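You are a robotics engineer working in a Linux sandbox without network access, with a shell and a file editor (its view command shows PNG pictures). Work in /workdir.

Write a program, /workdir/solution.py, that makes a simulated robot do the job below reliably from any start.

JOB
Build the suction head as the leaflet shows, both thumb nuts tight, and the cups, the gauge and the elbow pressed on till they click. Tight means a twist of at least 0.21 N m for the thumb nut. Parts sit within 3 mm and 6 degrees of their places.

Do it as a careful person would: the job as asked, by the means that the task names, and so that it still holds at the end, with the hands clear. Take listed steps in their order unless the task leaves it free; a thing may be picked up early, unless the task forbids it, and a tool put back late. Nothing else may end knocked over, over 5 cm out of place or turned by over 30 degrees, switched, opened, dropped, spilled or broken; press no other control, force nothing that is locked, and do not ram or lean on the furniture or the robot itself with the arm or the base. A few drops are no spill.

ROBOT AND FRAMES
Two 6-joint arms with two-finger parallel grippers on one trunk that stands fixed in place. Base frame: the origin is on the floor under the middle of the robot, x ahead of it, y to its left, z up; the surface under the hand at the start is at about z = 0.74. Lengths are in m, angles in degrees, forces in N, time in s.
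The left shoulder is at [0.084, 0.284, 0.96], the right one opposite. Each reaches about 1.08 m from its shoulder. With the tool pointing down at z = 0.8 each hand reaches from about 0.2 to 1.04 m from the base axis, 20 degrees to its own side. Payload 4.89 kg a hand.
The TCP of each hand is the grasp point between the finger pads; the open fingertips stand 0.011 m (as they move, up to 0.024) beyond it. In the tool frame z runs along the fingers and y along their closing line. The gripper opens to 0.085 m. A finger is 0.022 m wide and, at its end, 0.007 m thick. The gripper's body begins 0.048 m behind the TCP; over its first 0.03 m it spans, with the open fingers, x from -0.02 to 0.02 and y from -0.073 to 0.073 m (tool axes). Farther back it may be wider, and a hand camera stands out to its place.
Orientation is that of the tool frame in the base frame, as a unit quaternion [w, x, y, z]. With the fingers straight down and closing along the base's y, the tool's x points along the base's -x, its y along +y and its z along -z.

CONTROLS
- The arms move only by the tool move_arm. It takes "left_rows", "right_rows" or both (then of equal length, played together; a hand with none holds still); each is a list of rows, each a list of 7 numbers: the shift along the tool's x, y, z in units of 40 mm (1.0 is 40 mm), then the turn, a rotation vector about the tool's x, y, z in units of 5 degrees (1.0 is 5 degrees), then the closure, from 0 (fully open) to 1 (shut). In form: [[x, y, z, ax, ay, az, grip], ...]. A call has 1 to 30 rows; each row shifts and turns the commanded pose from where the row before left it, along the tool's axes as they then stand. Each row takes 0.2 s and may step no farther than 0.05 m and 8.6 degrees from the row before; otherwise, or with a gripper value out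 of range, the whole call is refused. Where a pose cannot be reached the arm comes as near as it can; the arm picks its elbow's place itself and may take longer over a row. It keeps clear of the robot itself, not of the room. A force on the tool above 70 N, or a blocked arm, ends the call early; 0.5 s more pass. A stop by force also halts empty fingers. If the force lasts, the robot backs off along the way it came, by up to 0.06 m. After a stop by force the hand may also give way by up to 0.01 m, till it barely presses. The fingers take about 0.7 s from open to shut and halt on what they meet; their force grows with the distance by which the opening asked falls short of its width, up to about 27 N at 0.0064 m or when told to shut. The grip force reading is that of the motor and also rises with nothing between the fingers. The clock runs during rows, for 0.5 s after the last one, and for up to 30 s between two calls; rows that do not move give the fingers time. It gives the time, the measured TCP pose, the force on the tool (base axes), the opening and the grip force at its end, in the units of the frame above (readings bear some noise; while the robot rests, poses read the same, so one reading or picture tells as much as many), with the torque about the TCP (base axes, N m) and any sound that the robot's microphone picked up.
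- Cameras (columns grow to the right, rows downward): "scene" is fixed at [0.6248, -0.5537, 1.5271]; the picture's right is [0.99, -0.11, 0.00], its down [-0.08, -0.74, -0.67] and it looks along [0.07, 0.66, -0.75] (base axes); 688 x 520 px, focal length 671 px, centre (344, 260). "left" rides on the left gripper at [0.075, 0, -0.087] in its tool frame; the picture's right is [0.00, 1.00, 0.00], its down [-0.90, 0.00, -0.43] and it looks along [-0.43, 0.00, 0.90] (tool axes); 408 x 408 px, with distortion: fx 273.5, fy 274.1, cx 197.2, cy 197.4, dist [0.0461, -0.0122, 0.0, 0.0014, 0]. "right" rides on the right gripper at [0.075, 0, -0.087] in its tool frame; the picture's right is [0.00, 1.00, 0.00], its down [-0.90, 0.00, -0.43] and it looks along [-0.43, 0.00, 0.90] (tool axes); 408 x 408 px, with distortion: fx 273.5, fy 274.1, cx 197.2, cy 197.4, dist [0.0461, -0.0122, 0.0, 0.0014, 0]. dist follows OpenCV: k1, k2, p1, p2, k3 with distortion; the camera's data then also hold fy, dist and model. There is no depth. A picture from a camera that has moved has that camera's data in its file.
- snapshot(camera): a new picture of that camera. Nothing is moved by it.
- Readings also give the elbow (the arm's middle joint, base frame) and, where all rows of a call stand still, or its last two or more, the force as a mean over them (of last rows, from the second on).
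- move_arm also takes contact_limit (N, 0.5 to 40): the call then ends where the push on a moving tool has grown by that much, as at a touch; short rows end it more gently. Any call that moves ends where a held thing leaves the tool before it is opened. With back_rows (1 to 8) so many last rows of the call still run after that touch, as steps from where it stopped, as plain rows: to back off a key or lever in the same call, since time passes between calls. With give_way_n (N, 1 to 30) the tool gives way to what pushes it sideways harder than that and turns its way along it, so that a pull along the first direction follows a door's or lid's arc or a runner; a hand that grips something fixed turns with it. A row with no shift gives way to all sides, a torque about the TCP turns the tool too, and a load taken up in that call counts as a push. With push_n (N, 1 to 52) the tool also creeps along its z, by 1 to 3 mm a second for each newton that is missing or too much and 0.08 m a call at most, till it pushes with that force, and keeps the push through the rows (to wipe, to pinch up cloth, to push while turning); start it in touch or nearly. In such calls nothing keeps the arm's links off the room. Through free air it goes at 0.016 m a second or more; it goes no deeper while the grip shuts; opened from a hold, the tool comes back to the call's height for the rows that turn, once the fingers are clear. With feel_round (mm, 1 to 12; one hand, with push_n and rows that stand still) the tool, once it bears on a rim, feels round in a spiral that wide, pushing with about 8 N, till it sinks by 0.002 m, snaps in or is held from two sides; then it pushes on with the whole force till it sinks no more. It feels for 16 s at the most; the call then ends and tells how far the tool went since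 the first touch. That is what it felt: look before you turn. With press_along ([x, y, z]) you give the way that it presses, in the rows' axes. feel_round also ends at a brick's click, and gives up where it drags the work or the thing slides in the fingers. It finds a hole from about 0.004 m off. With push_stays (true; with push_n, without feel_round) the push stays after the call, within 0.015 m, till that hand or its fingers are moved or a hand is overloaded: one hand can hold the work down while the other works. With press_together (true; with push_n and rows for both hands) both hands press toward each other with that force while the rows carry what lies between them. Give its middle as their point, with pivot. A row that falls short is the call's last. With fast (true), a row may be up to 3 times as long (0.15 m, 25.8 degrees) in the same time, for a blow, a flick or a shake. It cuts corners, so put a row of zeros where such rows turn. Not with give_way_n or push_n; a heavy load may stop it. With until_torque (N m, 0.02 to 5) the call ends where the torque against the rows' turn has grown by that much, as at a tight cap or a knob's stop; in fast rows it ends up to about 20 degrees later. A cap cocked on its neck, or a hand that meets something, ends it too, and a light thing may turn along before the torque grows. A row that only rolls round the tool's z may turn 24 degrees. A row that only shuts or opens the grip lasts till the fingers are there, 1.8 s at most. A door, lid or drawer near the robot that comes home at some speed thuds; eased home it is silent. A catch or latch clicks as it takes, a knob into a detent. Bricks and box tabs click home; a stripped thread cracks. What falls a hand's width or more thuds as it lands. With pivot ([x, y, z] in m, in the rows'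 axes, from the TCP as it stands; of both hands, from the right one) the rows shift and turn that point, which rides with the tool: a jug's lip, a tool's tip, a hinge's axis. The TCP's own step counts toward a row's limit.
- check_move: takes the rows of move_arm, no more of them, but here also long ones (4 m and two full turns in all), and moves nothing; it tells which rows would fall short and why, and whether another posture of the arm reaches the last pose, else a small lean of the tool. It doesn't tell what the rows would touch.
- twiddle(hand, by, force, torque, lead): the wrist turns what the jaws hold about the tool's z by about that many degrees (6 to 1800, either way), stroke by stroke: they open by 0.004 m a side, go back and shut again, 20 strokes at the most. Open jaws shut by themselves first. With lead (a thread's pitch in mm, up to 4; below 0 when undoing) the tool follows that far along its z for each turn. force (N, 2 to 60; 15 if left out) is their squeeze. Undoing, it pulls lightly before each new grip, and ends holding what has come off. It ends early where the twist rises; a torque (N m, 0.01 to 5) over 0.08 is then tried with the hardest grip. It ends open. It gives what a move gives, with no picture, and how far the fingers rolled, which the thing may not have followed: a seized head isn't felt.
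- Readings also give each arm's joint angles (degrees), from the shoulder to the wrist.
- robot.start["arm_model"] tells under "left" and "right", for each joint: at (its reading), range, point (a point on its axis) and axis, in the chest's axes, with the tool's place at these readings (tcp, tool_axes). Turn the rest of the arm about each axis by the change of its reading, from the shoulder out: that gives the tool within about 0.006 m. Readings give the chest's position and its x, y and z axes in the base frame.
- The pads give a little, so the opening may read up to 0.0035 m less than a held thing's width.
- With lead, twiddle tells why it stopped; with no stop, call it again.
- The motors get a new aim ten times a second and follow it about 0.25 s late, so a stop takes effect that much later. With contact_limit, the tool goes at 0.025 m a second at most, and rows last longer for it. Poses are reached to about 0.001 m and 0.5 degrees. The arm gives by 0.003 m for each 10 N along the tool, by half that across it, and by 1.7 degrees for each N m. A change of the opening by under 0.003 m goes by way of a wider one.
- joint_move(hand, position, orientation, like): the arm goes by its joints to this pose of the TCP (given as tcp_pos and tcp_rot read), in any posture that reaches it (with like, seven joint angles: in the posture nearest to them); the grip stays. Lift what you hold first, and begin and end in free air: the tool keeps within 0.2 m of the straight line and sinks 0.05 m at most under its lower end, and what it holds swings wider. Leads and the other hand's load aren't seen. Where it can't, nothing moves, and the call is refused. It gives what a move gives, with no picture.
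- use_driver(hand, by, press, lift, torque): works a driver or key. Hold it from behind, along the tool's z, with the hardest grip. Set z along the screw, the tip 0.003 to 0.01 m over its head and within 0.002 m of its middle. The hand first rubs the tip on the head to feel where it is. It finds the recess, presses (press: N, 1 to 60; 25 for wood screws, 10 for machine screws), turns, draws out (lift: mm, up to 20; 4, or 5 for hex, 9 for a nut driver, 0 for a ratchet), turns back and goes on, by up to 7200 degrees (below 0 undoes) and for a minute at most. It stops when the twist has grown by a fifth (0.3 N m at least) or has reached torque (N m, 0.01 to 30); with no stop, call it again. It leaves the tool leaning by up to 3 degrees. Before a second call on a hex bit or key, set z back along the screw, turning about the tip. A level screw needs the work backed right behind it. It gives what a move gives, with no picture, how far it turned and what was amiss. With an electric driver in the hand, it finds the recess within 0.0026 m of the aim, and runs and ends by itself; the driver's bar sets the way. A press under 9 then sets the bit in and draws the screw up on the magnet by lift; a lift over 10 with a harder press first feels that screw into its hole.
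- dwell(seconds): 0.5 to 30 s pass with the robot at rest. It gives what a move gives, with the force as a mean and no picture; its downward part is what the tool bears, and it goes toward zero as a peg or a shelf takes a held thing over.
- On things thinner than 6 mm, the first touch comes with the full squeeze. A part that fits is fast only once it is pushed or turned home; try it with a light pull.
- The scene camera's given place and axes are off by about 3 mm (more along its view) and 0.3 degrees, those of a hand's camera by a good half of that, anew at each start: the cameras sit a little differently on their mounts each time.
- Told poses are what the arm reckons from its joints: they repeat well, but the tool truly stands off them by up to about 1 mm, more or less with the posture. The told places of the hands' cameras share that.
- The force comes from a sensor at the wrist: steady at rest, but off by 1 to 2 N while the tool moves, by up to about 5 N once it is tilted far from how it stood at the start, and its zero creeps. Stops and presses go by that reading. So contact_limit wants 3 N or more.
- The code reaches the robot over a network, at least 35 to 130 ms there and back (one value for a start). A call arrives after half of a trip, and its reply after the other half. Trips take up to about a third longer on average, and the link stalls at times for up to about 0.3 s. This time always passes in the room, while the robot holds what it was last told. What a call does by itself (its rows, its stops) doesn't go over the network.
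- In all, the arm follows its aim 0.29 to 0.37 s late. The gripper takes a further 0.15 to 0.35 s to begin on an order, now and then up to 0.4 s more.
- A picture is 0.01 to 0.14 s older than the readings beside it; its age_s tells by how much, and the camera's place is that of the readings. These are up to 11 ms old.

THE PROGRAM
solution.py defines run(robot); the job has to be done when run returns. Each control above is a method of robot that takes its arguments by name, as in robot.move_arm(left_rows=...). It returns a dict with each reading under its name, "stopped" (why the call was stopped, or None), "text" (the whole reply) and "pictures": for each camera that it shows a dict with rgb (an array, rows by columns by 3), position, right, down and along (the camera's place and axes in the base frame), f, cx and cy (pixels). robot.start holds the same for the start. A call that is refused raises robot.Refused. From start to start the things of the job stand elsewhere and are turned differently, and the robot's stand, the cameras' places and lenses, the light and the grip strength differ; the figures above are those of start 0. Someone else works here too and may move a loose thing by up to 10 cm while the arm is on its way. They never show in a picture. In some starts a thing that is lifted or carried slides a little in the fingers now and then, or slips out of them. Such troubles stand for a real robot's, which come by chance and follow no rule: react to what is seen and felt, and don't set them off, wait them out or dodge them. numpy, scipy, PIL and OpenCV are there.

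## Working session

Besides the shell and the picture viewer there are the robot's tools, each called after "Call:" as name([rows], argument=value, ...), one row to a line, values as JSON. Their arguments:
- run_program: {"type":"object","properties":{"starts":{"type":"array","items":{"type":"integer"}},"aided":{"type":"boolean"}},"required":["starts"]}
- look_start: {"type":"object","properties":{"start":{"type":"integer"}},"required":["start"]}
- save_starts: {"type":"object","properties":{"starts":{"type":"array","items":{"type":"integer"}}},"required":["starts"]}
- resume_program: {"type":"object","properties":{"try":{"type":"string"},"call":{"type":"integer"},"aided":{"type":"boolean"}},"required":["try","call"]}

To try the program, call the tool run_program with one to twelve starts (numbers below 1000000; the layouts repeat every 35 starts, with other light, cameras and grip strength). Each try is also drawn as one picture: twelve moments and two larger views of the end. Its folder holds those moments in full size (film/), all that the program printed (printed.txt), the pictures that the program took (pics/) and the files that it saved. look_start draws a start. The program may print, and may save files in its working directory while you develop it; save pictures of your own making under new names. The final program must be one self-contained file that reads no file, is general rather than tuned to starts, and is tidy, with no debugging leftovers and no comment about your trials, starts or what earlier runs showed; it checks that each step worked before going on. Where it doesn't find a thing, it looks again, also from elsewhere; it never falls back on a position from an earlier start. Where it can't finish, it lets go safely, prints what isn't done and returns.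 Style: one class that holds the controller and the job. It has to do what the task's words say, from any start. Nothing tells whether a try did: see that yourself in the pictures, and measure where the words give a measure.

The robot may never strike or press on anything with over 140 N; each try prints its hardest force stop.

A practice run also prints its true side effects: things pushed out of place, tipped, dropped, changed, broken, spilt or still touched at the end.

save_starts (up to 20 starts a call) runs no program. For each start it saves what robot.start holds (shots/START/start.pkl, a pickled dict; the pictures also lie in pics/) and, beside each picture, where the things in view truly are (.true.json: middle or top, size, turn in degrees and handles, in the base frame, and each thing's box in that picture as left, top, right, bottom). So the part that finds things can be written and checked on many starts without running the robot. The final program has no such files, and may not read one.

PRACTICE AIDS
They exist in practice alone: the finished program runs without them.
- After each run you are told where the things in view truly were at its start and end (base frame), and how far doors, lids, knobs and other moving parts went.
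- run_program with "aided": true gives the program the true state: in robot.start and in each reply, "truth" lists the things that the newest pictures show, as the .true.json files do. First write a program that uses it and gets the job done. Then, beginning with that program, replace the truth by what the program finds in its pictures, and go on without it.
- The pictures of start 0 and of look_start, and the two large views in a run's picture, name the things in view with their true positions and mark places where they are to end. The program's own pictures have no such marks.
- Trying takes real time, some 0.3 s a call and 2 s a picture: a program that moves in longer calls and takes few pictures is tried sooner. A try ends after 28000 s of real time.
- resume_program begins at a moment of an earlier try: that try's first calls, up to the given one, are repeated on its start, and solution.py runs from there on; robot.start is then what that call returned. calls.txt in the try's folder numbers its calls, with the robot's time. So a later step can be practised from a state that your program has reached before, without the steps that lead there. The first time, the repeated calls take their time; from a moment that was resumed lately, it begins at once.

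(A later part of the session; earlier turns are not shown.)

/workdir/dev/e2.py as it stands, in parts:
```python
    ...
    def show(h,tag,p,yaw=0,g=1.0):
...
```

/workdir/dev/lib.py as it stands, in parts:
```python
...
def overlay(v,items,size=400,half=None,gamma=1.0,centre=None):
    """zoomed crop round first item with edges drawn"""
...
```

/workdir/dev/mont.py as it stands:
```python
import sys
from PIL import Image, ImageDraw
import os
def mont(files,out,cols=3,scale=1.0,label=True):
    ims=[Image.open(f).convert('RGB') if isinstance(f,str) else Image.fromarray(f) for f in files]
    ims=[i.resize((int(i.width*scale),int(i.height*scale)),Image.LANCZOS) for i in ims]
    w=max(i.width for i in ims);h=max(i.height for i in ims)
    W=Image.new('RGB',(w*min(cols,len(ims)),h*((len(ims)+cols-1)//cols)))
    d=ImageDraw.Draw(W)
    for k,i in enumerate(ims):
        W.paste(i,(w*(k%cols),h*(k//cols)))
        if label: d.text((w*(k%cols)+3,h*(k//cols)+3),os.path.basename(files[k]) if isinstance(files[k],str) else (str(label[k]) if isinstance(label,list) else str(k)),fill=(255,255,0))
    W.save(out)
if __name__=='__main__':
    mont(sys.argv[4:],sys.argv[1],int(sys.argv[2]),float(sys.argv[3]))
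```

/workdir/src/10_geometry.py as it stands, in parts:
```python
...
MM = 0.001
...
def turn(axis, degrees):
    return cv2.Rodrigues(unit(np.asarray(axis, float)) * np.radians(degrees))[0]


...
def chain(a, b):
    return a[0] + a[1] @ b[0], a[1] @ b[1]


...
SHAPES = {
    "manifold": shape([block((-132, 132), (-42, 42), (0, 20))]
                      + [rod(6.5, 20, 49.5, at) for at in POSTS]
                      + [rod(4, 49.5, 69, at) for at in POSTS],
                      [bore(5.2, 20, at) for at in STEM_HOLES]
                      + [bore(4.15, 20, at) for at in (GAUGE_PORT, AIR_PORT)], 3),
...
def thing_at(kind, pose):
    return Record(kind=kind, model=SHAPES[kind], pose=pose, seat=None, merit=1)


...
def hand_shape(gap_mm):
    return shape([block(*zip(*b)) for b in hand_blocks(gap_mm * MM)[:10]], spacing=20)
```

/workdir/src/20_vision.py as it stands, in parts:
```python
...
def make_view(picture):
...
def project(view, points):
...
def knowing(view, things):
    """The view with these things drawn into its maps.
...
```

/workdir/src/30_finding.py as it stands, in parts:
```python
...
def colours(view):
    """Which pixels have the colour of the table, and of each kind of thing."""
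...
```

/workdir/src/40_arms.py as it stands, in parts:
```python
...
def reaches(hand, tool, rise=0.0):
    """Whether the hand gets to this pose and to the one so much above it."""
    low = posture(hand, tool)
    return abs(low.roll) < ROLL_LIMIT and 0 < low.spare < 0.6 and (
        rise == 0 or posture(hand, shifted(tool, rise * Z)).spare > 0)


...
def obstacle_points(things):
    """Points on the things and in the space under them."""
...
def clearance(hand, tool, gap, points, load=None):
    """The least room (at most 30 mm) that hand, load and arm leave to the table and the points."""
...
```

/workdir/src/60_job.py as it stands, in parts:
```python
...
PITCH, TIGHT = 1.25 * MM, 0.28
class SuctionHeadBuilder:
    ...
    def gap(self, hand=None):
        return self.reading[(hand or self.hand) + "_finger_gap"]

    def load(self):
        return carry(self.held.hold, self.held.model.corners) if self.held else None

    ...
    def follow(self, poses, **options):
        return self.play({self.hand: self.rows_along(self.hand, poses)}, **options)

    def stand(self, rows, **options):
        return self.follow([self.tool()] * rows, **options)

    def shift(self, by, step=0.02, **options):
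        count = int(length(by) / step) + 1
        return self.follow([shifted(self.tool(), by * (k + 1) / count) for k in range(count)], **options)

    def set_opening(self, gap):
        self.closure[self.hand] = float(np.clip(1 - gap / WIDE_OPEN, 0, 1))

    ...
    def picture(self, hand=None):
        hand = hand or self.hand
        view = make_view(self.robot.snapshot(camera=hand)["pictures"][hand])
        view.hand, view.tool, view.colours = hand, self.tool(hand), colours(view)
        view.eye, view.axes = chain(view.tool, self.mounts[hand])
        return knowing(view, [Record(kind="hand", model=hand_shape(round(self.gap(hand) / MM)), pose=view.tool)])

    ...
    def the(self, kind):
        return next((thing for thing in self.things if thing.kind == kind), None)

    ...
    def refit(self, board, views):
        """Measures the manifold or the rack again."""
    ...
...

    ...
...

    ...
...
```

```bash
            self.held.hold = chain(inverse(view.tool), best)

    # ------------------------------------------------------------ planning

    @staticmethod
    def target(poses, board=None, slide=0, lean=60, care=1, seat=None, leads_on=lambda pose: True):
        return Record(poses=poses, board=board, slide=slide, lean=lean, care=care, seat=seat, leads_on=leads_on)

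    def seat_target(self, kind, seat):
        manifold = self.the("manifold")
        return self.target([(0, chain(manifold.pose, (seat[0], seat[1] @ spin))) for spin in same_looking(kind)],
                           manifold, PARTS[kind].slide * MM, lean=35, care=3, seat=seat)

    def table_target(self, thing, attitudes, **more):
        spots = free_spots(obstacle_points(self.all_but(thing)), self.table)
        turned = [turn(Z, yaw) @ attitude for attitude in attitudes for yaw in range(0, 360, 20)]
        return self.target([(0.2 * k, (spot - axes @ thing.model.middle * [1, 1, 0]
                                       - (thing.model.corners @ axes[2]).min() * Z, axes))
                            for k, spot in enumerate(spots) for axes in turned], **more)

    def upright_target(self, thing):
        """Where a part can stand between two grasps: on the table, or in a free hole of the rack."""
        rack = self.the("rack")
        if not (PARTS[thing.kind].spigot and rack):
            return self.table_target(thing, [EYE])
        holes = [carry(rack.pose, np.array([x, y, 6]) * MM) for x, y in RACK_HOLES]
        others = obstacle_points([other for other in self.loose() if other is not thing])
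        return self.target([(0, (hole, turn(Z, yaw))) for hole in holes for yaw in range(0, 360, 15)
                            if length((others - hole)[:, :2]).min() > 22 * MM], rack, 12 * MM, lean=46, care=1.5)

    def lying_target(self, thing):
        """Where a part can lie on its side such that the next grasp can stand it up."""
        upright, known = self.upright_target(thing), {}

        def leads_on(pose):
            if id(pose) not in known:
                known[id(pose)] = self.grasp_for(thing, upright, pose) is not None
            return known[id(pose)]

        axis = X if thing.kind == "elbow" else Y
        return self.table_target(thing, [turn(axis, 90), turn(axis, -90)], leads_on=leads_on)

    def grasp_for(self, thing, target, pose=None):
        others, imagined = self.all_but(thing), thing_at(thing.kind, pose or thing.pose)
        corners = carry(imagined.pose, thing.model.corners)
        below = [other for other in others if middle_of(other)[2] < middle_of(imagined)[2] or other.kind != "bar"]
        ground = min(ground_height(below, corners).max(), corners[:, 2].min() + MM)
        if not target.poses:
            return None
        return best_grasp(imagined, max(ground, TABLE), target, obstacle_points(others),
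                          {hand: self.roll(hand) for hand in SIDES}, 0.4 * self.failures)

    def next_move(self, thing, seat):
        """The grasp and target that get a part to its seat or, failing that, a step nearer."""
        to_seat = self.seat_target(thing.kind, seat)
        direct, standing = self.grasp_for(thing, to_seat), tilt_of(thing.pose) < 30
        over_seat = to_seat.poses[0][1][0] + 0.09 * Z
        plain = PARTS[thing.kind].spigot or not any(
            reaches(hand, tool_pose(hand, over_seat, -Z, 0)) for hand in SIDES)
        if direct and (direct.lean < 11 or thing.kind == "bar" or (standing and (plain or self.failures > 2))):
            return direct, to_seat
        steps = [self.upright_target]
        if not standing:
            steps += [self.lying_target, lambda thing: self.table_target(
                thing, [thing.pose[1] @ spin for spin in same_looking(thing.kind)[:1]])]
        for step in steps:
            target = step(thing)
            grasp = self.grasp_for(thing, target)
            if grasp:
                return grasp, target
        return direct, to_seat

    def hand_for(self, point):
        """The working hand if it reaches the point with ease, else the nearer one."""
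        away = {hand: length((point - shoulder)[:2]) for hand, shoulder in SHOULDERS.items()}
        return self.hand if away[self.hand] < 0.9 else min(away, key=away.get)

    # ------------------------------------------------------------ handling parts

    def fetch(self, kind, seat):
        """Picks up a part of this kind. Gives the target that it is to be taken to."""
        place = carry(self.the("manifold").pose, seat[0])
        for known in sorted(self.loose(kind), key=lambda thing: length(middle_of(thing) - place)):
            self.use(self.hand_for(middle_of(known)))
            thing = self.examine_bar() if kind == "bar" else self.examine(middle_of(known))
            if thing is None:
                break
            grasp, target = self.next_move(thing, seat) if thing.kind == kind else (None, None)
            if grasp:
                self.pick(thing, grasp)
                return target
        self.outdated = True
        raise RuntimeError(f"no {kind} is where it can be taken")

    def pick(self, thing, grasp):
        self.use(grasp.hand)
        corners = carry(thing.pose, thing.model.corners)
        above = corners[:, 2].max() - carry(grasp.pose, grasp.grip.point)[2] + 22 * MM
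        self.set_opening(grasp.opening)
        self.travel(shifted(grasp.tool, above * Z))
        if self.shift(grasp.tool[0] - self.tool()[0], 4 * MM, contact_limit=7):
            if self.tool()[0][2] > grasp.tool[0][2] + 2 * MM:
                raise RuntimeError(f"the fingers met something on their way to the {thing.kind}")
        self.set_opening(0)
        self.stand(1)
        if abs(self.gap() - grasp.grip.width + MM) > 3.5 * MM:
            self.set_opening(grasp.opening)
            self.stand(1)
            raise RuntimeError(f"the fingers did not get a good hold of the {thing.kind}")
        hold = chain(inverse(self.tool()), grasp.pose)
        point, axes = carry(hold, grasp.grip.point) * [1, 0, 1], hold[1]
        if thing.kind in ("elbow", "bar"):
            axes = turn_onto(axes @ grasp.grip.axes[:, 1], Y) @ axes
        else:
            axes = turn_onto(axes[:, 2], axes[:, 2] * [1, 0, 1]) @ axes
        self.things = self.all_but(thing)
        self.held = Record(kind=thing.kind, model=thing.model, width=grasp.grip.width,
                           hold=(point - axes @ grasp.grip.point, axes))
        turns = [Z, grasp.pose[1][:, 0]] if thing.kind == "bar" else []
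        self.measure_hold(knowing(self.picture(), self.things), freedoms([X, Y], turns))
        self.shift(22 * MM * Z, 6 * MM)

    def held_pose(self):
        return chain(self.tool(), self.held.hold)

    def release(self):
        """Opens the fingers a little and lifts them clear. Gives the part as it was left."""
        thing, width, self.held = thing_at(self.held.kind, self.held_pose()), self.held.width, None
        self.things.append(thing)
        self.set_opening(width + 8 * MM)
        self.stand(1)
        top = carry(thing.pose, thing.model.corners)[:, 2].max()
        self.rise(top + 35 * MM - self.tool()[0][2])
        return thing

    def lower(self, goal, step=2 * MM, limit=5):
        """Lowers the part to just under the goal, or till it touches. Gives its height over it."""
        self.shift(goal[0] - MM * Z - self.held_pose()[0], step, contact_limit=limit)
        return self.held_pose()[0][2] - goal[0][2]

    def line_up(self, board, place, height):
        """Brings the part over a place on a board, by a picture that shows them both."""
        def tool_at(above):
            return chain(shifted(chain(board.pose, place), above * Z), inverse(self.held.hold))

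        self.travel(tool_at(height + 16 * MM))
        view = self.picture()
        self.measure_hold(view, freedoms([Z, view.tool[1][:, 1]], [Z] * (self.held.kind == "bar")), (0, 5, 10))
        self.refit(board, [self.past_load(view)])
        self.follow(way_between(self.hand, self.tool(), tool_at(height + 9 * MM)))
        self.follow(way_between(self.hand, self.tool(), tool_at(height + 6 * MM)))
        self.shift(chain(board.pose, place)[0] + (height + 3 * MM) * Z - self.held_pose()[0])

    def insert(self, board, place, slide):
        """Slides the part into or onto its place, feeling for the way in if it lands on the rim."""
        self.line_up(board, place, slide)
        goal = chain(board.pose, place)
        deep = {"nut": 9.5 * MM, "cup": 7 * MM}.get(self.held.kind, 6 * MM)
        height = self.lower(goal)
        for _ in range(3):
            if height < deep:
                return
            self.stand(2, push_n=8, feel_round=4, press_along=(-self.tool()[1][2]).tolist())
            before, height = height, self.held_pose()[0][2] - goal[0][2]
            if height > before - 1.5 * MM:
                break
            if height > deep:
                height = self.lower(shifted(self.held_pose(), -height * Z))
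        if height > deep:
            raise RuntimeError(f"the {self.held.kind} did not go in")

    def press_home(self):
        for force in (12, 25, 40, 52):
            if not self.clicked:
                self.stand(8, push_n=force, press_along=(-self.tool()[1][2]).tolist())
        if not self.clicked:
            raise RuntimeError(f"the {self.held.kind} did not click")

    def deliver(self, target):
        """Takes the part in the hand to the target, and leaves it there."""
        held, self.clicked = self.held, False
        _, pose = best_placing(self.hand, held.hold, held.width, target, obstacle_points(self.things), self.roll())
        if pose is None:
            raise RuntimeError(f"the {held.kind} can not be put down as it is held")
        if target.board:
            place = chain(inverse(target.board.pose), pose)
            self.insert(target.board, place, target.slide)
        else:
            self.travel(chain(shifted(pose, 20 * MM * Z), inverse(held.hold)))
            if self.lower(pose, limit=4) > 12 * MM:
                self.outdated = True
                raise RuntimeError("something lies where a part was to be put down")
        if target.seat and held.kind in CLICKING:
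            self.press_home()
        if target.seat and held.kind == "nut":
            self.screw_down(target.seat)
        thing = self.release()
        if target.seat:
            self.confirm(thing, place, [self.look_at(middle_of(thing))])

    def screw_down(self, seat):
        """Turns the nut down its stud, stroke by stroke, till the wrist feels it tight."""
        self.reading = self.robot.twiddle(hand=self.hand, by=1800, torque=0.3, lead=1.25)
        self.reading = self.robot.twiddle(hand=self.hand, by=1800, torque=0.3, lead=1.25)

    def confirm(self, thing, place, views):
        """Checks in the views that a part sits at its place, and notes it as seated if so."""
        manifold, thing.seat = self.the("manifold"), None
        self.refit(manifold, views)
        goal, views = chain(manifold.pose, place), beside(views, self.all_but(thing))
        fits = [fit_pose(thing.model, shifted(goal, z * MM * Z), views, freedoms([Z, views[0].tool[1][:, 1]]))
                for z in range(0, PARTS[thing.kind].slide + 3, 4)]
        merit, thing.pose = max(((likeness(thing.kind, fit, views), fit) for fit in fits), key=first)
        if merit < 0.15:
            self.outdated = True
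            raise RuntimeError(f"the {thing.kind} is not to be seen at its place")
        if length(thing.pose[0] - goal[0]) > 2.8 * MM:
            raise RuntimeError(f"the {thing.kind} is not down on its seat")
        thing.seat, thing.pose = place, goal

    # ------------------------------------------------------------ the job

    def install(self, kind, seat):
        """Gets one part to its seat, by as many moves as that takes."""
        self.failures = 0
        for _ in range(16):
            try:
                if self.outdated:
                    self.survey()
                target = self.target_for_load(seat) if self.held else self.fetch(kind, seat)
                self.deliver(target)
                if target.seat:
                    return True
            except (RuntimeError, self.robot.Refused) as trouble:
                print(f"Trying again: {trouble}.")
                self.failures += 1
                self.back_off()
                if self.failures > 7:
                    break
        return False

    def target_for_load(self, seat):
        """Where to go with a part that is still in the hand after something went wrong."""
        thing, points = thing_at(self.held.kind, self.held_pose()), obstacle_points(self.things)
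        targets = [self.upright_target(thing), self.table_target(thing, [thing.pose[1]])]
        if seat and (self.failures % 3 or thing.kind == "bar"):
            targets.insert(0, self.seat_target(thing.kind, seat))
        return next((target for target in targets
                     if best_placing(self.hand, self.held.hold, self.held.width, target, points, 0)[1]), targets[-1])

    def back_off(self):
        try:
            self.rise(max(0, TABLE + 0.17 - self.tool()[0][2]))
        except (RuntimeError, self.robot.Refused) as trouble:
            print(f"While backing off: {trouble}.")

    def build(self):
        for done, (kind, seat) in enumerate(LEAFLET):
            if not self.install(kind, seat):
                print("Not done:", ", ".join(kind for kind, _ in LEAFLET[done:]))
                break
        self.use(None)


def run(robot):
    SuctionHeadBuilder(robot).build()
EOF
python - <<'EOF'
p='/workdir/src/40_arms.py'; s=open(p).read()
a=s.index('def way_between('); b=s.index('def obstacle_points')
s=s[:a]+'''def in_reach(hand, tool):
    """The pose, drawn toward the shoulder if it lies beyond the arm's reach."""
    arm = posture(hand, tool)
    return shifted(tool, max(0, -arm.spare) * arm.inward * [1.1, 1.1, 0])


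def way_between(hand, start, goal, pace=1.0):
    """Poses, a row apart, from one pose to another with the last joint inside its range."""
    rolls = posture(hand, start).roll, posture(hand, goal).roll

    def pose_at(share):
        return in_reach(hand, tool_pose(hand, start[0] + share * (goal[0] - start[0]),
                                        unit(start[1][:, 2] + share * (goal[1][:, 2] - start[1][:, 2])),
                                        rolls[0] + share * (rolls[1] - rolls[0])))

    marks = [start] + [pose_at(share) for share in np.arange(1, 6) / 6] + [goal]
    rows = max(max(length(b[0] - a[0]) / 0.045, length(turn_vector(a[1].T @ b[1])) / 8)
               for a, b in zip(marks, marks[1:]))
    count = 1 + int(6 * rows / pace)
    return [pose_at(k / count) for k in range(1, count)] + [goal]


'''+s[b:]
open(p,'w').write(s)
p='/workdir/src/20_vision.py'; s=open(p).read()
s=s.replace("prior = np.diag([0] * 4 + [1 / 0.002 ** 2]","prior = np.diag([0, 0, 1e14, 0] + [1 / 0.002 ** 2]")
s=s.replace('with which all views of one thing agree."""','with which all views of a thing on the table agree."""')
open(p,'w').write(s)
EOF
cat > dev/debug.py <<'EOF'


# ======== dev-only instrumentation
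import pickle, time, traceback, zlib
np.set_printoptions(precision=4, suppress=True, linewidth=200, legacy="1.25")
_LOG = open("log.txt", "w", buffering=1); _SHOTS = open("views.pkl", "wb"); _N = [0]; _T0 = time.time()
_B = SuctionHeadBuilder
def _log(self, *a): print(f"[{_CALLS[0]} t{self.reading['t']:.0f} r{time.time()-_T0:.0f}]", *a, file=_LOG)
_CALLS = [0]
def _desc(t): return f"{t.kind}({t.merit:.2f} {np.round(middle_of(t),4)} tilt{tilt_of(t.pose):.0f})"
def _wrap(name, before=None, after=None):
    f = getattr(_B, name)
    def g(self, *a, **k):
        c = before(self, *a, **k) if before else None
        r = f(self, *a, **k)
        if after: after(self, r, c, *a, **k)
        return r
    setattr(_B, name, g)
def _state(self):
    return dict(things=[(t.kind, t.pose, t.seat, t.merit) for t in self.things], table=self.table, mounts=dict(self.mounts), hand=self.hand,
                closure=dict(self.closure), held=self.held and {k: v for k, v in vars(self.held).items() if k != "model"}, call=_CALLS[0])
def _pic(self, v, c, hand=None):
    pickle.dump(dict(n=_N[0], rgb=zlib.compress(v.rgb.astype(np.uint8).tobytes(), 1), shape=v.rgb.shape, lens=v.lens, dist=v.dist, cam=v.hand, tool=v.tool,
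                     gap=self.gap(v.hand), state=_state(self), truth=_TRUTH[0]), _SHOTS); _SHOTS.flush(); _N[0] += 1
_TRUTH = [None]
_wrap("picture", after=_pic)
_wrap("survey", after=lambda s, r, c: _log(s, "SURVEY v%d" % _N[0], " ".join(f"{t.kind}:{t.merit:.2f}" + (f"/{tilt_of(t.pose):.0f}" if tilt_of(t.pose) > 1 else "") for t in s.things if t.kind in PARTS and not t.seat), _desc(s.the("manifold"))))
_wrap("calibrate", lambda s, h: s.mounts[h], lambda s, r, c, h: _log(s, "mount", h, s.mounts[h][0] / MM, "moved", (s.mounts[h][0] - c[0]) / MM, turn_vector(s.mounts[h][1] @ c[1].T).round(2), s.the("manifold").pose[0]))
_wrap("examine", lambda s, p: list(s.things), lambda s, r, c, p: _log(s, " examine v%d" % _N[0], s.hand, r and _desc(r), r and ((middle_of(r) - p) / MM).round(1), "new:", [_desc(t) for t in s.things if t is not r and not any(t is o for o in c)]))
_wrap("examine_bar", after=lambda s, r, c: _log(s, " examine bar v%d" % _N[0], r and _desc(r), round(_SUP[0], 2)))
_wrap("next_move", after=lambda s, r, c, t, seat: _log(s, " move", r[0] and f"{r[0].hand} cost {r[0].cost:.2f} lean {lean_of(r[0].tool[1]):.0f}->{r[0].lean:.0f} open {r[0].opening:.3f}", "to", "seat" if r[1].seat else "rack" if r[1].board else "table"))
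_SUP = [0]; _support = support
def support(*a):
    _SUP[0] = _support(*a); return _SUP[0]
def _mh(s, r, c, view, *a, **k):
    p = chain(view.tool, s.held.hold)
    _log(s, "  hold v%d" % (_N[0] - 1), "d", ((s.held.hold[0] - c[0]) / MM).round(2), turn_vector(s.held.hold[1] @ c[1].T).round(1), "sup %.2f gap %.1f" % (_support(s.held.model, p, [view]), s.gap() / MM))
_wrap("measure_hold", lambda s, *a, **k: s.held.hold, _mh)
_wrap("refit", lambda s, b, v: b.pose, lambda s, r, c, b, v: _log(s, "  refit v%d" % (_N[0] - 1), b.kind, ((b.pose[0] - c[0]) / MM).round(2)[:2], round(turn_vector(b.pose[1] @ c[1].T)[2], 2), "sup %.2f" % _SUP[0]))
_wrap("line_up", after=lambda s, r, c, b, p, h: _log(s, "  lined", ((s.held_pose()[0] - chain(b.pose, p)[0]) / MM).round(2), turn_vector(s.held_pose()[1] @ chain(b.pose, p)[1].T).round(2)))
_wrap("lower", after=lambda s, r, c, g, *a, **k: _log(s, "  lowered", ((s.held_pose()[0] - g[0]) / MM).round(2), s.reading[s.hand + "_wrist_force"], "stop" if s.reading["stopped"] else ""))
_LK = [0]; _likeness = likeness
def likeness(*a):
    r = _likeness(*a); _LK.append((r, a[1])); return r
def _cf(s, r, c, t, place, v):
    m, p = max(_LK, key=first); _log(s, " SEATED", t.kind, "%.2f" % m, ((p[0] - t.pose[0]) / MM).round(1))
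_wrap("confirm", lambda *a: _LK.clear(), _cf)
def _pl(s, r, c, rows, **o):
    heard = [l for l in s.reading["text"].splitlines() if l.startswith("heard")]
    if heard or set(o) - {"contact_limit", "fast"}:
        _log(s, "   play", {k: v for k, v in o.items() if k not in ("press_along", "pivot")}, "went", ((s.tool()[0] - c[0]) / MM).round(1), "F", s.reading[s.hand + "_wrist_force"], "M", s.reading[s.hand + "_moment"][2], (s.reading["stopped"] or "")[:110], heard)
_wrap("play", lambda s, *a, **k: s.tool(), _pl)
def _bo(s):
    _log(s, "TROUBLE v%d" % _N[0], traceback.format_exc().strip().splitlines()[-1], [l.split(" in ")[-1] for l in traceback.format_exc().splitlines() if "File" in l and not l.endswith(" g")])
_wrap("back_off", _bo)
def _inst(s, kind, seat):
    k = [i for i, x in enumerate(LEAFLET) if x[1] is seat][0]
    _log(s, "== STEP", k, kind); pickle.dump(_state(s), open(f"state{k}.pkl", "wb"))
    if k >= DEV.get("stop", 99): raise SystemExit
_wrap("install", _inst)
class _R:
    def __init__(s, r): s.r = r; s.start = r.start; s.Refused = r.Refused
    def __getattr__(s, n):
        def f(**k):
            _CALLS[0] += 1
            if time.time() - _T0 > DEV.get("limit", 5000): raise SystemExit
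            r = getattr(s.r, n)(**k)
            if n == "snapshot": _TRUTH[0] = r.get("truth")
            return r
        return f
def run(robot):
    robot = _R(robot)
    try:
        if "state" in DEV:
            st = pickle.loads(DEV["state"]); _CALLS[0] = st["call"]
            robot.start = dict(robot.dwell(seconds=0.5), pictures={h: robot.snapshot(camera=h)["pictures"][h] for h in SIDES})
            b = _B(robot); b.outdated = False; b.table, b.mounts, b.hand, b.closure = st["table"], st["mounts"], st["hand"], st["closure"]
            for kind, pose, seat, merit in st["things"]:
                t = thing_at(kind, pose); t.seat = seat; t.merit = merit; b.things.append(t)
            inst = _B.install
            _B.install = lambda s, kind, seat: [i for i, x in enumerate(LEAFLET) if x[1] is seat][0] < DEV["step"] or inst(s, kind, seat)
        else:
            b = _B(robot)
            if "only" in DEV:
                inst = _B.install
                _B.install = lambda s, kind, seat: [i for i, x in enumerate(LEAFLET) if x[1] is seat][0] not in DEV["only"] or inst(s, kind, seat)
        (experiment if "experiment" in globals() else _B.build)(b)
        _log(b, "END")
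    except SystemExit: print("dev stop", file=_LOG)
    except Exception: print(traceback.format_exc(), file=_LOG)
EOF
cat > dev/mk.py <<'EOF'
"""python dev/mk.py [final] [stop=N] [only=[..]] [from=RUN:STEP] [add=file]"""
import sys,glob,pickle
src=''.join(open(f).read() for f in sorted(glob.glob('/workdir/src/*.py')))
if 'final' not in sys.argv:
    D={};add=''
    for a in sys.argv[1:]:
        k,v=a.split('=',1)
        if k=='from':
            r,st=v.split(':'); D['state']=open(f'/workdir/runs/{r}/state{st}.pkl','rb').read(); D['step']=int(st); print('resume at call',pickle.loads(D['state'])['call'])
        elif k=='add': add+='\n'+open(v).read()
        else: D[k]=eval(v)
    src+=f'\nDEV={D!r}\n'+open('/workdir/dev/debug.py').read()+add
compile(src,'s','exec'); open('/workdir/solution.py','w').write(src); print(len(src.splitlines()),'lines')
EOF
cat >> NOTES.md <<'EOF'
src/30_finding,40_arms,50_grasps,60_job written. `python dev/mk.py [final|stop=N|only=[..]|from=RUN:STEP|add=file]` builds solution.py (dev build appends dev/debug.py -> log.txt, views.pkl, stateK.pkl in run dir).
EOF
python dev/mk.py stop=2
```

```text
1510 lines
```

Call:
run_program(starts=[30], aided=true)

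```text
start 30: the program ran to its end; ended at 119 s after 72 calls; force stops 0; side effects: none; picture: runs/009_start30/film.png
truly, at the start (base frame, m): vacuum manifold middle [0.726, 0.014, 0.774], turned -80.0 degrees; brass stem middle [0.626, 0.268, 0.783], turned -84.0 degrees; nylon sleeve middle [0.727, -0.434, 0.752], turned -20.0 degrees; brass stem middle [0.632, 0.208, 0.783], turned -84.0 degrees; nylon sleeve middle [0.632, -0.439, 0.752], turned -155.0 degrees; brass stem middle [0.685, 0.274, 0.783], turned -84.0 degrees; nylon sleeve middle [0.892, -0.075, 0.752], turned -150.0 degrees; brass stem middle [0.692, 0.214, 0.783], turned -84.0 degrees; nylon sleeve middle [0.875, -0.216, 0.752], turned -139.0 degrees; clamp bar middle [0.835, 0.0, 0.757], turned -90.0 degrees; suction cup middle [0.577, -0.036, 0.752], turned -10.0 degrees; suction cup middle [0.548, -0.123, 0.752], turned 5.0 degrees; suction cup middle [0.604, -0.138, 0.752], turned -140.0 degrees; suction cup middle [0.703, -0.165, 0.752], turned 53.0 degrees; thumb nut middle [0.784, -0.431, 0.747], turned -54.0 degrees; thumb nut middle [0.854, -0.342, 0.747], turned 11.0 degrees
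truly, at the end (base frame, m): vacuum manifold middle [0.726, 0.014, 0.774], turned -80.0 degrees; brass stem middle [0.626, 0.268, 0.783], turned -84.0 degrees; nylon sleeve middle [0.727, -0.434, 0.752], turned -20.0 degrees; brass stem middle [0.744, 0.04, 0.784], turned -90.0 degrees; nylon sleeve middle [0.632, -0.439, 0.752], turned -155.0 degrees; nylon sleeve middle [0.892, -0.075, 0.752], turned -150.0 degrees; brass stem middle [0.737, 0.083, 0.784], turned -90.0 degrees; nylon sleeve middle [0.875, -0.216, 0.752], turned -139.0 degrees; clamp bar middle [0.835, 0.0, 0.757], turned -90.0 degrees; suction cup middle [0.577, -0.036, 0.752], turned -10.0 degrees; suction cup middle [0.548, -0.123, 0.752], turned 5.0 degrees; suction cup middle [0.604, -0.138, 0.752], turned -140.0 degrees; suction cup middle [0.703, -0.165, 0.752], turned 53.0 degrees; thumb nut middle [0.784, -0.431, 0.747], turned -54.0 degrees; thumb nut middle [0.854, -0.342, 0.747], turned 11.0 degrees; vacuum gauge middle [0.569, 0.038, 0.76], turned 22.0 degrees
```

```bash
cd /workdir; cat runs/009_start30/log.txt; ls runs/009_start30; wc -l src/*
```

```text
[0 t0 r0] == STEP 0 stem
[26 t33 r27] mount right [ 74.0818   1.0188 -86.8456] moved [0.6331 1.3849 0.4509] [ 0.03  0.02 -0.01] [0.7266 0.0149 0.74  ]
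[34 t48 r35] mount left [ 73.1542  -0.426  -86.496 ] moved [-1.7458 -0.226   1.004 ] [0.02 0.04 0.  ] [0.7261 0.0137 0.74  ]
[34 t48 r56] SURVEY v18 bar:1.00 sleeve:0.65 cup:0.64 sleeve:0.61 sleeve:0.58 cup:0.55 cup:0.54 stem:0.53 stem:0.50 gauge:0.50 cup:0.49 stem:0.48 stem:0.47 nut:0.45 elbow:0.43/90 sleeve:0.43 nut:0.37 manifold(1.00 [0.7267 0.0142 0.7745] tilt0)
[38 t72 r65]   refit v19 rack [ 0.31 -0.37] 0.08 sup 0.77
[38 t72 r66]  examine v20 left stem(0.62 [0.6916 0.214  0.783 ] tilt0) [-0.2 -0.4  0. ] new: []
[38 t72 r66]  move left cost 0.01 lean 0->0 open 0.022 to seat
[42 t81 r70]   hold v20 d [-0.27 -0.31 -0.  ] [-0.  0. -0.] sup 0.71 gap 8.0
[45 t85 r74]   hold v21 d [ 0.    0.14 -0.06] [ 0.  0. -0.] sup 0.62 gap 8.0
[45 t85 r74]   refit v21 manifold [-0.57 -0.54] 0.02 sup 0.65
[48 t88 r76]   lined [-0.05  0.63 14.66] [ 0.11  0.13 -0.23]
[49 t90 r77]   lowered [ 0.23 -0.03 -0.54] [-1.0, 0.9, 1.0] 
[53 t95 r79]   refit v22 manifold [ 0.05 -0.02] 0.0 sup 0.74
[53 t95 r80]  SEATED stem 0.57 [ 0.2  0.  -1. ]
[53 t95 r80] == STEP 1 stem
[57 t98 r82]   refit v24 rack [-0.12  0.08] 0.05 sup 0.74
[57 t98 r83]  examine v25 left stem(0.57 [0.632  0.2071 0.783 ] tilt0) [ 0.4 -1.5  0. ] new: []
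[57 t98 r83]  move left cost 0.02 lean 0->0 open 0.022 to seat
[61 t105 r86]   hold v25 d [ 0.09 -0.14  0.  ] [ 0. -0. -0.] sup 0.61 gap 8.0
[64 t110 r90]   hold v26 d [ 0.   -0.06  0.32] [ 0.  0. -0.] sup 0.57 gap 8.0
[64 t110 r90]   refit v26 manifold [-0.   -0.42] 0.0 sup 0.74
[67 t112 r92]   lined [-0.6  -0.27 15.07] [0.3  0.2  0.02]
[68 t115 r93]   lowered [ 0.5  -0.07 -1.13] [-0.5, 0.4, 0.7] 
[72 t119 r96]   refit v27 manifold [-0.15  0.37] 0.08 sup 0.74
[72 t119 r96]  SEATED stem 0.54 [ 0.3  0.2 -0.6]
[72 t119 r96] == STEP 2 stem
dev stop
calls.txt
film
film.png
log.txt
pics
printed.txt
solution.py
state0.pkl
state1.pkl
state2.pkl
views.pkl
  219 src/10_geometry.py
  188 src/20_vision.py
  251 src/30_finding.py
  107 src/40_arms.py
  127 src/50_grasps.py
  526 src/60_job.py
 1418 total
```

```bash
cd /workdir && python - <<'EOF'
p='/workdir/src/60_job.py'; s=open(p).read()
a=s.index('    def screw_down('); b=s.index('    def confirm(')
s=s[:a]+'''    def arc(self, centre, step, most=360):
        """Poses that take the hand clockwise round an upright axis, as far as it can go."""
        tool, points, poses = self.tool(), obstacle_points(self.things), []
        for degrees in np.arange(1, most // abs(step) + 1) * step:
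            spin = turn(-Z, degrees)
            pose = centre + spin @ (tool[0] - centre), spin @ tool[1]
            if not reaches(self.hand, pose) or clearance(self.hand, pose, 0.036, points) < 0:
                break
            poses.append(pose)
        return poses

    def twist(self):
        """The wrist's moment about the upright through the nut."""
        force, moment = (np.array(self.reading[self.hand + name]) for name in ("_wrist_force", "_moment"))
        return (moment + np.cross(-15 * MM * self.tool()[1][:, 2], force))[2]

    def screw_down(self, place):
        """Turns the nut in the hand down its stud, stroke by stroke, till the wrist feels it tight."""
        held, manifold = self.held, self.the("manifold")
        to_go = min(self.held_pose()[0][2] - chain(manifold.pose, place)[0][2], 7.5 * MM) / PITCH * 360
        self.held = None
        while to_go > -900:
            self.set_opening(held.width + 9 * MM)
            self.stand(1)
            centre = chain(manifold.pose, place)[0]
            back = self.arc(centre, -20) or [self.tool()]
            self.follow(back + back[-1:], fast=True)
            self.refit(manifold, [self.picture()])
            centre = chain(manifold.pose, place)[0]
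            nut = centre + max(0, to_go - 120) / 360 * PITCH * Z
            for above in (3 * MM, 0):
                self.shift(nut + above * Z - chain(self.tool(), held.hold)[0])
            idle = self.twist()
            self.set_opening(0)
            self.stand(1)
            if abs(self.gap() - held.width) > 4 * MM:
                raise RuntimeError("the nut is not between the fingers")
            step = 20 if to_go > 250 else 6
            stroke = self.arc(centre, step, to_go - 200 if to_go > 250 else 360)
            if not stroke:
                raise RuntimeError("the hand has no room to turn the nut")
            to_go -= step * len(stroke)
            if self.follow(stroke, fast=step > 8, until_torque=0.1):
                for _ in range(30):
                    self.stand(2, until_torque=0.1)
                    if self.twist() - idle > TIGHT:
                        self.held = held
                        return
                    self.follow(self.arc(centre, 1, 2), until_torque=0.3)
        raise RuntimeError("the nut did not come tight")

'''+s[b:]
s=s.replace("self.screw_down(target.seat)","self.screw_down(place)")
open(p,'w').write(s)
EOF
python dev/mk.py limit=1500
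```

```text
1556 lines
```

Call:
run_program(starts=[30,0,3,8], aided=true)

```text
start 30: the program ran to its end; ended at 524 s after 247 calls; force stops 0; side effects: sh sleeve3 is still touched; picture: runs/010_start30/film.png
truly, at the start (base frame, m): vacuum manifold middle [0.726, 0.014, 0.774], turned -80.0 degrees; brass stem middle [0.626, 0.268, 0.783], turned -84.0 degrees; nylon sleeve middle [0.727, -0.434, 0.752], turned -20.0 degrees; brass stem middle [0.632, 0.208, 0.783], turned -84.0 degrees; nylon sleeve middle [0.632, -0.439, 0.752], turned -155.0 degrees; brass stem middle [0.685, 0.274, 0.783], turned -84.0 degrees; nylon sleeve middle [0.892, -0.075, 0.752], turned -150.0 degrees; brass stem middle [0.692, 0.214, 0.783], turned -84.0 degrees; nylon sleeve middle [0.875, -0.216, 0.752], turned -139.0 degrees; clamp bar middle [0.835, 0.0, 0.757], turned -90.0 degrees; suction cup middle [0.577, -0.036, 0.752], turned -10.0 degrees; suction cup middle [0.548, -0.123, 0.752], turned 5.0 degrees; suction cup middle [0.604, -0.138, 0.752], turned -140.0 degrees; suction cup middle [0.703, -0.165, 0.752], turned 53.0 degrees; thumb nut middle [0.784, -0.431, 0.747], turned -54.0 degrees; thumb nut middle [0.854, -0.342, 0.747], turned 11.0 degrees
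truly, at the end (base frame, m): vacuum manifold middle [0.726, 0.014, 0.774], turned -80.0 degrees; brass stem middle [0.759, -0.047, 0.784], turned -104.0 degrees; nylon sleeve middle [0.727, -0.434, 0.752], turned -20.0 degrees; brass stem middle [0.744, 0.039, 0.784], turned -62.0 degrees; nylon sleeve middle [0.632, -0.439, 0.752], turned -155.0 degrees; brass stem middle [0.752, -0.004, 0.784], turned -119.0 degrees; nylon sleeve middle [0.737, 0.083, 0.778], turned -168.0 degrees; brass stem middle [0.737, 0.083, 0.784], turned 62.0 degrees; nylon sleeve middle [0.358, -0.52, 0.982], turned 160.0 degrees; clamp bar middle [0.835, 0.0, 0.757], turned -90.0 degrees; suction cup middle [0.577, -0.036, 0.752], turned -10.0 degrees; suction cup middle [0.548, -0.123, 0.752], turned 5.0 degrees; suction cup middle [0.604, -0.138, 0.752], turned -140.0 degrees; suction cup middle [0.703, -0.165, 0.752], turned 53.0 degrees; thumb nut middle [0.784, -0.431, 0.747], turned -54.0 degrees; thumb nut middle [0.854, -0.342, 0.747], turned 11.0 degrees
Trying again: the sleeve is not to be seen at its place.
Trying again: the sleeve did not go in.
Trying again: the sleeve did not go in.
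Trying again: the sleeve did not go in.
Trying again: the sleeve did not go in.
Trying again: the sleeve did not go in.
Trying again: the sleeve did not go in.
Trying again: the sleeve did not go in.
Not done: sleeve, sleeve, sleeve, sleeve, bar, nut, nut, cup, cup, cup, cup, gauge, elbow

start 0: the program ran to its end; ended at 517 s after 243 calls; force stops 0; side effects: sh sleeve1 is still touched; picture: runs/010_start0/film.png
truly, at the start (base frame, m): vacuum manifold middle [0.792, 0.132, 0.774], turned -86.0 degrees; brass stem middle [0.712, 0.378, 0.783], turned -92.0 degrees; nylon sleeve middle [0.704, 0.178, 0.752], turned 164.0 degrees; brass stem middle [0.71, 0.318, 0.783], turned -92.0 degrees; nylon sleeve middle [0.704, -0.017, 0.752], turned -142.0 degrees; brass stem middle [0.772, 0.376, 0.783], turned -92.0 degrees; nylon sleeve middle [0.641, -0.019, 0.752], turned 151.0 degrees; brass stem middle [0.77, 0.316, 0.783], turned -92.0 degrees; nylon sleeve middle [0.641, -0.185, 0.748], turned -91.0 degrees; clamp bar middle [0.92, 0.135, 0.757], turned -102.0 degrees; suction cup middle [0.653, 0.043, 0.752], turned -137.0 degrees; suction cup middle [0.944, -0.038, 0.752], turned 107.0 degrees; suction cup middle [0.803, -0.208, 0.76], turned 47.0 degrees; suction cup middle [0.884, -0.044, 0.752], turned -39.0 degrees; thumb nut middle [0.96, -0.184, 0.747], turned -1.0 degrees; thumb nut middle [0.864, -0.168, 0.752], turned -114.0 degrees
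truly, at the end (base frame, m): vacuum manifold middle [0.792, 0.132, 0.774], turned -86.0 degrees; brass stem middle [0.818, 0.067, 0.784], turned -117.0 degrees; nylon sleeve middle [0.81, 0.2, 0.778], turned -124.0 degrees; brass stem middle [0.813, 0.155, 0.784], turned -103.0 degrees; nylon sleeve middle [0.359, 0.519, 0.98], turned -90.0 degrees; brass stem middle [0.815, 0.111, 0.784], turned -119.0 degrees; nylon sleeve middle [0.641, -0.019, 0.752], turned 151.0 degrees; brass stem middle [0.81, 0.199, 0.784], turned 24.0 degrees; nylon sleeve middle [0.641, -0.185, 0.748], turned -91.0 degrees; clamp bar middle [0.92, 0.135, 0.757], turned -102.0 degrees; suction cup middle [0.653, 0.043, 0.752], turned -137.0 degrees; suction cup middle [0.944, -0.038, 0.752], turned 107.0 degrees; suction cup middle [0.803, -0.208, 0.76], turned 47.0 degrees; suction cup middle [0.884, -0.044, 0.752], turned -39.0 degrees; thumb nut middle [0.96, -0.184, 0.747], turned -1.0 degrees; thumb nut middle [0.864, -0.168, 0.752], turned -114.0 degrees
Trying again: the sleeve is not to be seen at its place.
Trying again: the sleeve did not go in.
Trying again: the sleeve did not go in.
Trying again: the sleeve did not go in.
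Trying again: the sleeve did not go in.
Trying again: the sleeve did not go in.
Trying again: the sleeve did not go in.
Trying again: the sleeve did not go in.
Not done: sleeve, sleeve, sleeve, sleeve, bar, nut, nut, cup, cup, cup, cup, gauge, elbow

start 3: the program ran to its end; ended at 488 s after 236 calls; force stops 0; side effects: none; picture: runs/010_start3/film.png
truly, at the start (base frame, m): vacuum manifold middle [0.711, 0.112, 0.774], turned 10.0 degrees; brass stem middle [0.657, 0.308, 0.783], turned -62.0 degrees; nylon sleeve middle [0.955, -0.292, 0.752], turned -145.0 degrees; brass stem middle [0.685, 0.255, 0.783], turned -62.0 degrees; nylon sleeve middle [0.689, -0.282, 0.76], turned -179.0 degrees; brass stem middle [0.71, 0.336, 0.783], turned -62.0 degrees; nylon sleeve middle [0.933, -0.156, 0.752], turned 15.0 degrees; brass stem middle [0.738, 0.283, 0.783], turned -62.0 degrees; nylon sleeve middle [0.885, 0.177, 0.752], turned 156.0 degrees; clamp bar middle [0.893, 0.021, 0.757], turned -91.0 degrees; suction cup middle [0.683, -0.006, 0.752], turned 20.0 degrees; suction cup middle [0.605, -0.277, 0.752], turned 115.0 degrees; suction cup middle [0.604, -0.093, 0.752], turned -39.0 degrees; suction cup middle [0.617, -0.149, 0.752], turned 45.0 degrees; thumb nut middle [0.59, -0.157, 0.747], turned -12.0 degrees; thumb nut middle [0.97, -0.22, 0.747], turned 78.0 degrees
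truly, at the end (base frame, m): vacuum manifold middle [0.711, 0.112, 0.774], turned 10.0 degrees; nylon sleeve middle [0.781, -0.001, 0.752], turned -158.0 degrees; clamp bar middle [0.893, 0.021, 0.757], turned -91.0 degrees; suction cup middle [0.683, -0.006, 0.752], turned 20.0 degrees; suction cup middle [0.604, -0.093, 0.752], turned -39.0 degrees; vacuum gauge middle [0.901, 0.368, 0.76], turned 51.0 degrees; air elbow middle [0.945, 0.193, 0.747], turned 109.0 degrees
Trying again: the sleeve is not to be seen at its place.
Trying again: the sleeve did not go in.
Trying again: the sleeve did not go in.
Trying again: the sleeve did not go in.
Trying again: the sleeve did not go in.
Trying again: the sleeve did not go in.
Trying again: the fingers did not get a good hold of the sleeve.
Trying again: no sleeve is where it can be taken.
Not done: sleeve, sleeve, sleeve, sleeve, bar, nut, nut, cup, cup, cup, cup, gauge, elbow

start 8: the program ran to its end; ended at 707 s after 323 calls; force stops 0; side effects: sh sleeve3 is still touched; picture: runs/010_start8/film.png
truly, at the start (base frame, m): vacuum manifold middle [0.894, 0.072, 0.774], turned -94.0 degrees; brass stem middle [0.812, 0.473, 0.783], turned -120.0 degrees; nylon sleeve middle [0.958, -0.249, 0.76], turned 147.0 degrees; brass stem middle [0.782, 0.421, 0.783], turned -120.0 degrees; nylon sleeve middle [0.73, -0.23, 0.752], turned -41.0 degrees; brass stem middle [0.864, 0.443, 0.783], turned -120.0 degrees; nylon sleeve middle [0.796, -0.008, 0.752], turned -133.0 degrees; brass stem middle [0.834, 0.391, 0.783], turned -120.0 degrees; nylon sleeve middle [1.036, -0.042, 0.752], turned 171.0 degrees; clamp bar middle [0.985, 0.1, 0.757], turned -90.0 degrees; suction cup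 middle [0.735, 0.12, 0.752], turned 79.0 degrees; suction cup middle [0.724, 0.009, 0.752], turned -58.0 degrees; suction cup middle [0.713, -0.077, 0.752], turned 72.0 degrees; suction cup middle [0.889, -0.223, 0.76], turned 173.0 degrees; thumb nut middle [0.904, -0.11, 0.756], turned 87.0 degrees; thumb nut middle [0.804, -0.315, 0.747], turned -94.0 degrees
truly, at the end (base frame, m): vacuum manifold middle [0.894, 0.072, 0.774], turned -94.0 degrees; brass stem middle [0.912, 0.005, 0.784], turned -154.0 degrees; nylon sleeve middle [0.958, -0.249, 0.76], turned 147.0 degrees; brass stem middle [0.918, 0.093, 0.784], turned -109.0 degrees; nylon sleeve middle [0.73, -0.23, 0.752], turned -41.0 degrees; brass stem middle [0.915, 0.048, 0.784], turned -171.0 degrees; nylon sleeve middle [0.921, 0.137, 0.778], turned -127.0 degrees; brass stem middle [0.921, 0.137, 0.784], turned 2.0 degrees; nylon sleeve middle [0.358, 0.518, 0.981], turned -120.0 degrees; clamp bar middle [0.985, 0.1, 0.757], turned -90.0 degrees; suction cup middle [0.735, 0.12, 0.752], turned 79.0 degrees; suction cup middle [0.724, 0.009, 0.752], turned -58.0 degrees; suction cup middle [0.713, -0.077, 0.752], turned 72.0 degrees; suction cup middle [0.889, -0.223, 0.76], turned 173.0 degrees; thumb nut middle [0.904, -0.11, 0.756], turned 87.0 degrees; thumb nut middle [0.804, -0.315, 0.747], turned -94.0 degrees
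Trying again: the manifold is not where it was.
Trying again: the stem is not to be seen at its place.
Trying again: the sleeve did not go in.
Trying again: the sleeve is not to be seen at its place.
Trying again: the sleeve did not go in.
Trying again: the sleeve did not go in.
Trying again: the sleeve did not go in.
Trying again: the sleeve did not go in.
Trying again: the sleeve did not go in.
Trying again: the sleeve did not go in.
Not done: sleeve, sleeve, sleeve, sleeve, bar, nut, nut, cup, cup, cup, cup, gauge, elbow
```

```bash
cd /workdir; sed -n '/STEP 4/,/TROUBLE/p' runs/010_start30/log.txt | cut -c1-200; grep -B6 TROUBLE runs/010_start8/log.txt | head -24 | cut -c1-200; grep -h lined runs/010*/log.txt | awk '{$1="";$2="";$3="";$4=""}1' | head -24 | paste - - 
cat >> dev/lib.py <<'EOF'
import zlib
def load_views(run):
    f=open(f'/workdir/runs/{run}/views.pkl','rb'); out=[]
    while True:
        try: out.append(pickle.load(f))
        except Exception: return out
def mkview(s,mounts=None):
    rgb=np.frombuffer(zlib.decompress(s['rgb']),np.uint8).reshape(s['shape']); L=s['lens']
    v=make_view(dict(rgb=rgb,right=X,down=Y,along=Z,position=X,f=L[0,0],fy=L[1,1],cx=L[0,2],cy=L[1,2],dist=s['dist']))
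    v.hand,v.tool,v.colours=s['cam'],s['tool'],colours(v); v.eye,v.axes=chain(v.tool,(mounts or s['state']['mounts'])[s['cam']])
    return knowing(v,[Record(kind='hand',model=hand_shape(round(s['gap']/MM)),pose=v.tool)])
def mkthings(st):
    out=[]
    for kind,pose,seat,merit in st['things']:
        t=thing_at(kind,pose); t.seat=seat; t.merit=merit; out.append(t)
    return out
def full(s,size=612,extra=(),half=204,centre=None,gamma=1.0,draw=True):
    v=mkview(s); T=mkthings(s['state']); h=s['state']['held']
    items=[(t.model,t.pose) for t in T if t.kind!='leaflet']+list(extra)
    if h and s['cam']==s['state']['hand']: items.append((SHAPES[h['kind']],chain(v.tool,h['hold'])))
    c=np.array([203.5,203.5]) if centre is None else np.array(centre,float) if len(centre)==2 else project(v,np.array(centre))
    if not draw: v.depth[:]=0
    return overlay(v,items,size,half,gamma,c)
EOF
cat > dev/show.py <<'EOF'
"""python dev/show.py [half=N size=N c=(u,v) draw=0] run:view ..."""
exec(open('/workdir/dev/lib.py').read())
o=dict(half=204,size=500,c=None,draw=1,gamma=1.0,cols=3); ims=[]; lab=[]; C={}
for a in sys.argv[1:]:
    if '=' in a: k,v=a.split('='); o[k]=eval(v); continue
    r,ns=a.split(':'); S=C.setdefault(r,None) or load_views(r); C[r]=S
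    for n in ns.split(','): ims.append(full(S[int(n)],o['size'],half=o['half'],centre=o['c'],gamma=o['gamma'],draw=o['draw'])); lab.append(f'{r}:{n}')
mont(ims,'/workdir/v/a.png',o['cols'],1,lab)
EOF
```

```text
[112 t186 r160] == STEP 4 sleeve
[118 t198 r166]  examine v40 right sleeve(0.67 [ 0.8935 -0.0748  0.752 ] tilt0) [-0.3  0.8  0. ] new: []
[118 t198 r166]  move right cost 0.24 lean 0->0 open 0.030 to seat
[122 t204 r170]   hold v40 d [0.21 0.41 0.  ] [-0.  0.  0.] sup 0.60 gap 16.0
[125 t209 r173]   hold v41 d [ 0.   -0.05 -0.47] [-0.  0.  0.] sup 0.48 gap 16.0
[125 t209 r173]   refit v41 manifold [0.35 0.39] -0.44 sup 0.69
[128 t212 r174]   lined [ 0.05 -0.33 58.77] [-0.1  -0.12  0.05]
[129 t219 r179]   lowered [-0.05 -0.03 -0.73] [0.1, -0.1, 0.6] 
[133 t222 r181]   refit v42 manifold [0.55 0.08] 0.08 sup 0.67
[133 t222 r182] TROUBLE v43 RuntimeError: the sleeve is not to be seen at its place ['install', 'deliver', 'confirm']
[33 t50 r96] SURVEY v18 bar:1.00/30 cup:0.56/2 gauge:0.53 sleeve:0.50 cup:0.47 nut:0.46 sleeve:0.45 elbow:0.45/90 stem:0.41/1 stem:0.38 cup:0.37 stem:0.37 nut:0.37 stem:0.36 cup:0.29 sleeve:0.26 manif
[37 t85 r108]   refit v19 rack [ 1.12 -4.94] -0.18 sup 0.64
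[37 t85 r109]  examine v20 left stem(0.51 [0.8393 0.3895 0.7809] tilt1) [ 1.1 -4.9 -2.1] new: []
[37 t85 r109]  move left cost 0.01 lean 1->0 open 0.022 to seat
[41 t93 r113]   hold v20 d [0. 0. 0.] [0. 0. 0.] sup 0.25 gap 7.6
[44 t98 r117]   hold v21 d [0.02 0.44 4.51] [ 0. -0. -0.] sup 0.29 gap 7.6
[44 t98 r117] TROUBLE v22 RuntimeError: the manifold is not where it was ['install', 'deliver', 'insert', 'line_up', 'refit']
--
[103 t209 r221]   hold v43 d [-0.11  0.06  0.01] [ 0. -0.  0.] sup 0.27 gap 7.6
[106 t214 r225]   hold v44 d [0.47 0.33 5.6 ] [0. 0. 0.] sup 0.31 gap 7.6
[106 t214 r225]   refit v44 manifold [ 3.48 -2.09] -0.02 sup 0.62
[109 t218 r227]   lined [-0.21 -0.74 15.58] [ 0.25 -0.09  0.09]
[110 t220 r229]   lowered [0.09 0.06 5.98] [0.6, -0.7, -0.3] stop
[114 t224 r231]   refit v45 manifold [-0.14 -0.25] 0.05 sup 0.64
[114 t224 r232] TROUBLE v46 RuntimeError: the stem is not to be seen at its place ['install', 'deliver', 'confirm']
--
[183 t357 r347]   hold v70 d [-0.17  0.49  0.02] [ 0. -0.  0.] sup 0.29 gap 15.8
[186 t362 r351]   hold v71 d [0. 0. 0.] [0. 0. 0.] sup 0.23 gap 15.8
[186 t362 r351]   refit v71 manifold [-1.7  -3.71] -0.15 sup 0.66
[189 t365 r353]   lined [ 0.71  0.3  58.9 ] [-0.14  0.43  0.34]
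[190 t366 r354]   lowered [ 0.41  0.2  55.  ] [0.7, -0.6, 0.4] stop
[191 t384 r369]    play {'push_n': 8, 'feel_round': 4} went [-1.   0.  -0.2] F [1.0, -0.2, 7.3] M -0.02  []
[191 t384 r369] TROUBLE v72 RuntimeError: the sleeve did not go in ['install', 'deliver', 'insert']
[194 t386 r371]   hold v72 d [0. 0. 0.] [0. 0. 0.] sup 0.26 gap 15.8
    [ 0.72 0.32 15.58] [-0.4 0.15 -0.15]	    [ 0.16 -0.96 14.98] [ 0.02 -0. -0.1 ]
    [-0.68 -0.13 15.43] [-0.03 0.24 0.02]	    [ 0.52 -0.24 14.9 ] [ 0.06 0. -0.08]
    [-0.08 0.45 59.44] [ 0.49 -0.25 0.2 ]	    [-0.13 -0.13 58.98] [-0.18 0.39 -0.11]
    [-0.33 0.42 58.44] [ 0.22 -0.25 0.02]	    [-0.02 0.02 59.24] [-0.17 -0.12 0.2 ]
    [-0.05 -0.06 58.96] [0.36 0.07 0.36]	    [ 1.12 0.22 59.06] [-0.2 0.47 -0.14]
    [-0.48 0.79 58.98] [ 0.09 0.33 -0.01]	    [-0.77 -0.03 58.65] [ 0.02 -0.24 -0.02]
    [-0.17 -0.08 15.94] [-0.28 0.36 0.07]	    [-0.41 -0.2 15.17] [-0.23 0.26 0.12]
    [ 0.17 0.61 15.16] [-0.09 -0.06 -0.06]	    [ 0.52 0.83 14.53] [0.18 0. 0.18]
    [ 0.99 -0.48 58.83] [-0.43 0.06 -0.28]	    [ 0.32 0.08 59.18] [-0.23 -0.22 -0.19]
    [-0.46 0.22 58.91] [ 0.12 -0.12 -0.16]	    [-0.55 0.33 58.29] [ 0.21 -0.15 -0.23]
    [ 0.11 0.25 58.91] [ 0.17 0.32 -0.09]	    [ 0.72 -0.05 59.04] [ 0.13 0.09 -0.01]
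    [ 0. 1.1 14.28] [ 0.07 0.09 -0.16]	    [ 0.46 -1.18 14.11] [-0.17 -0.12 -0. ]
```

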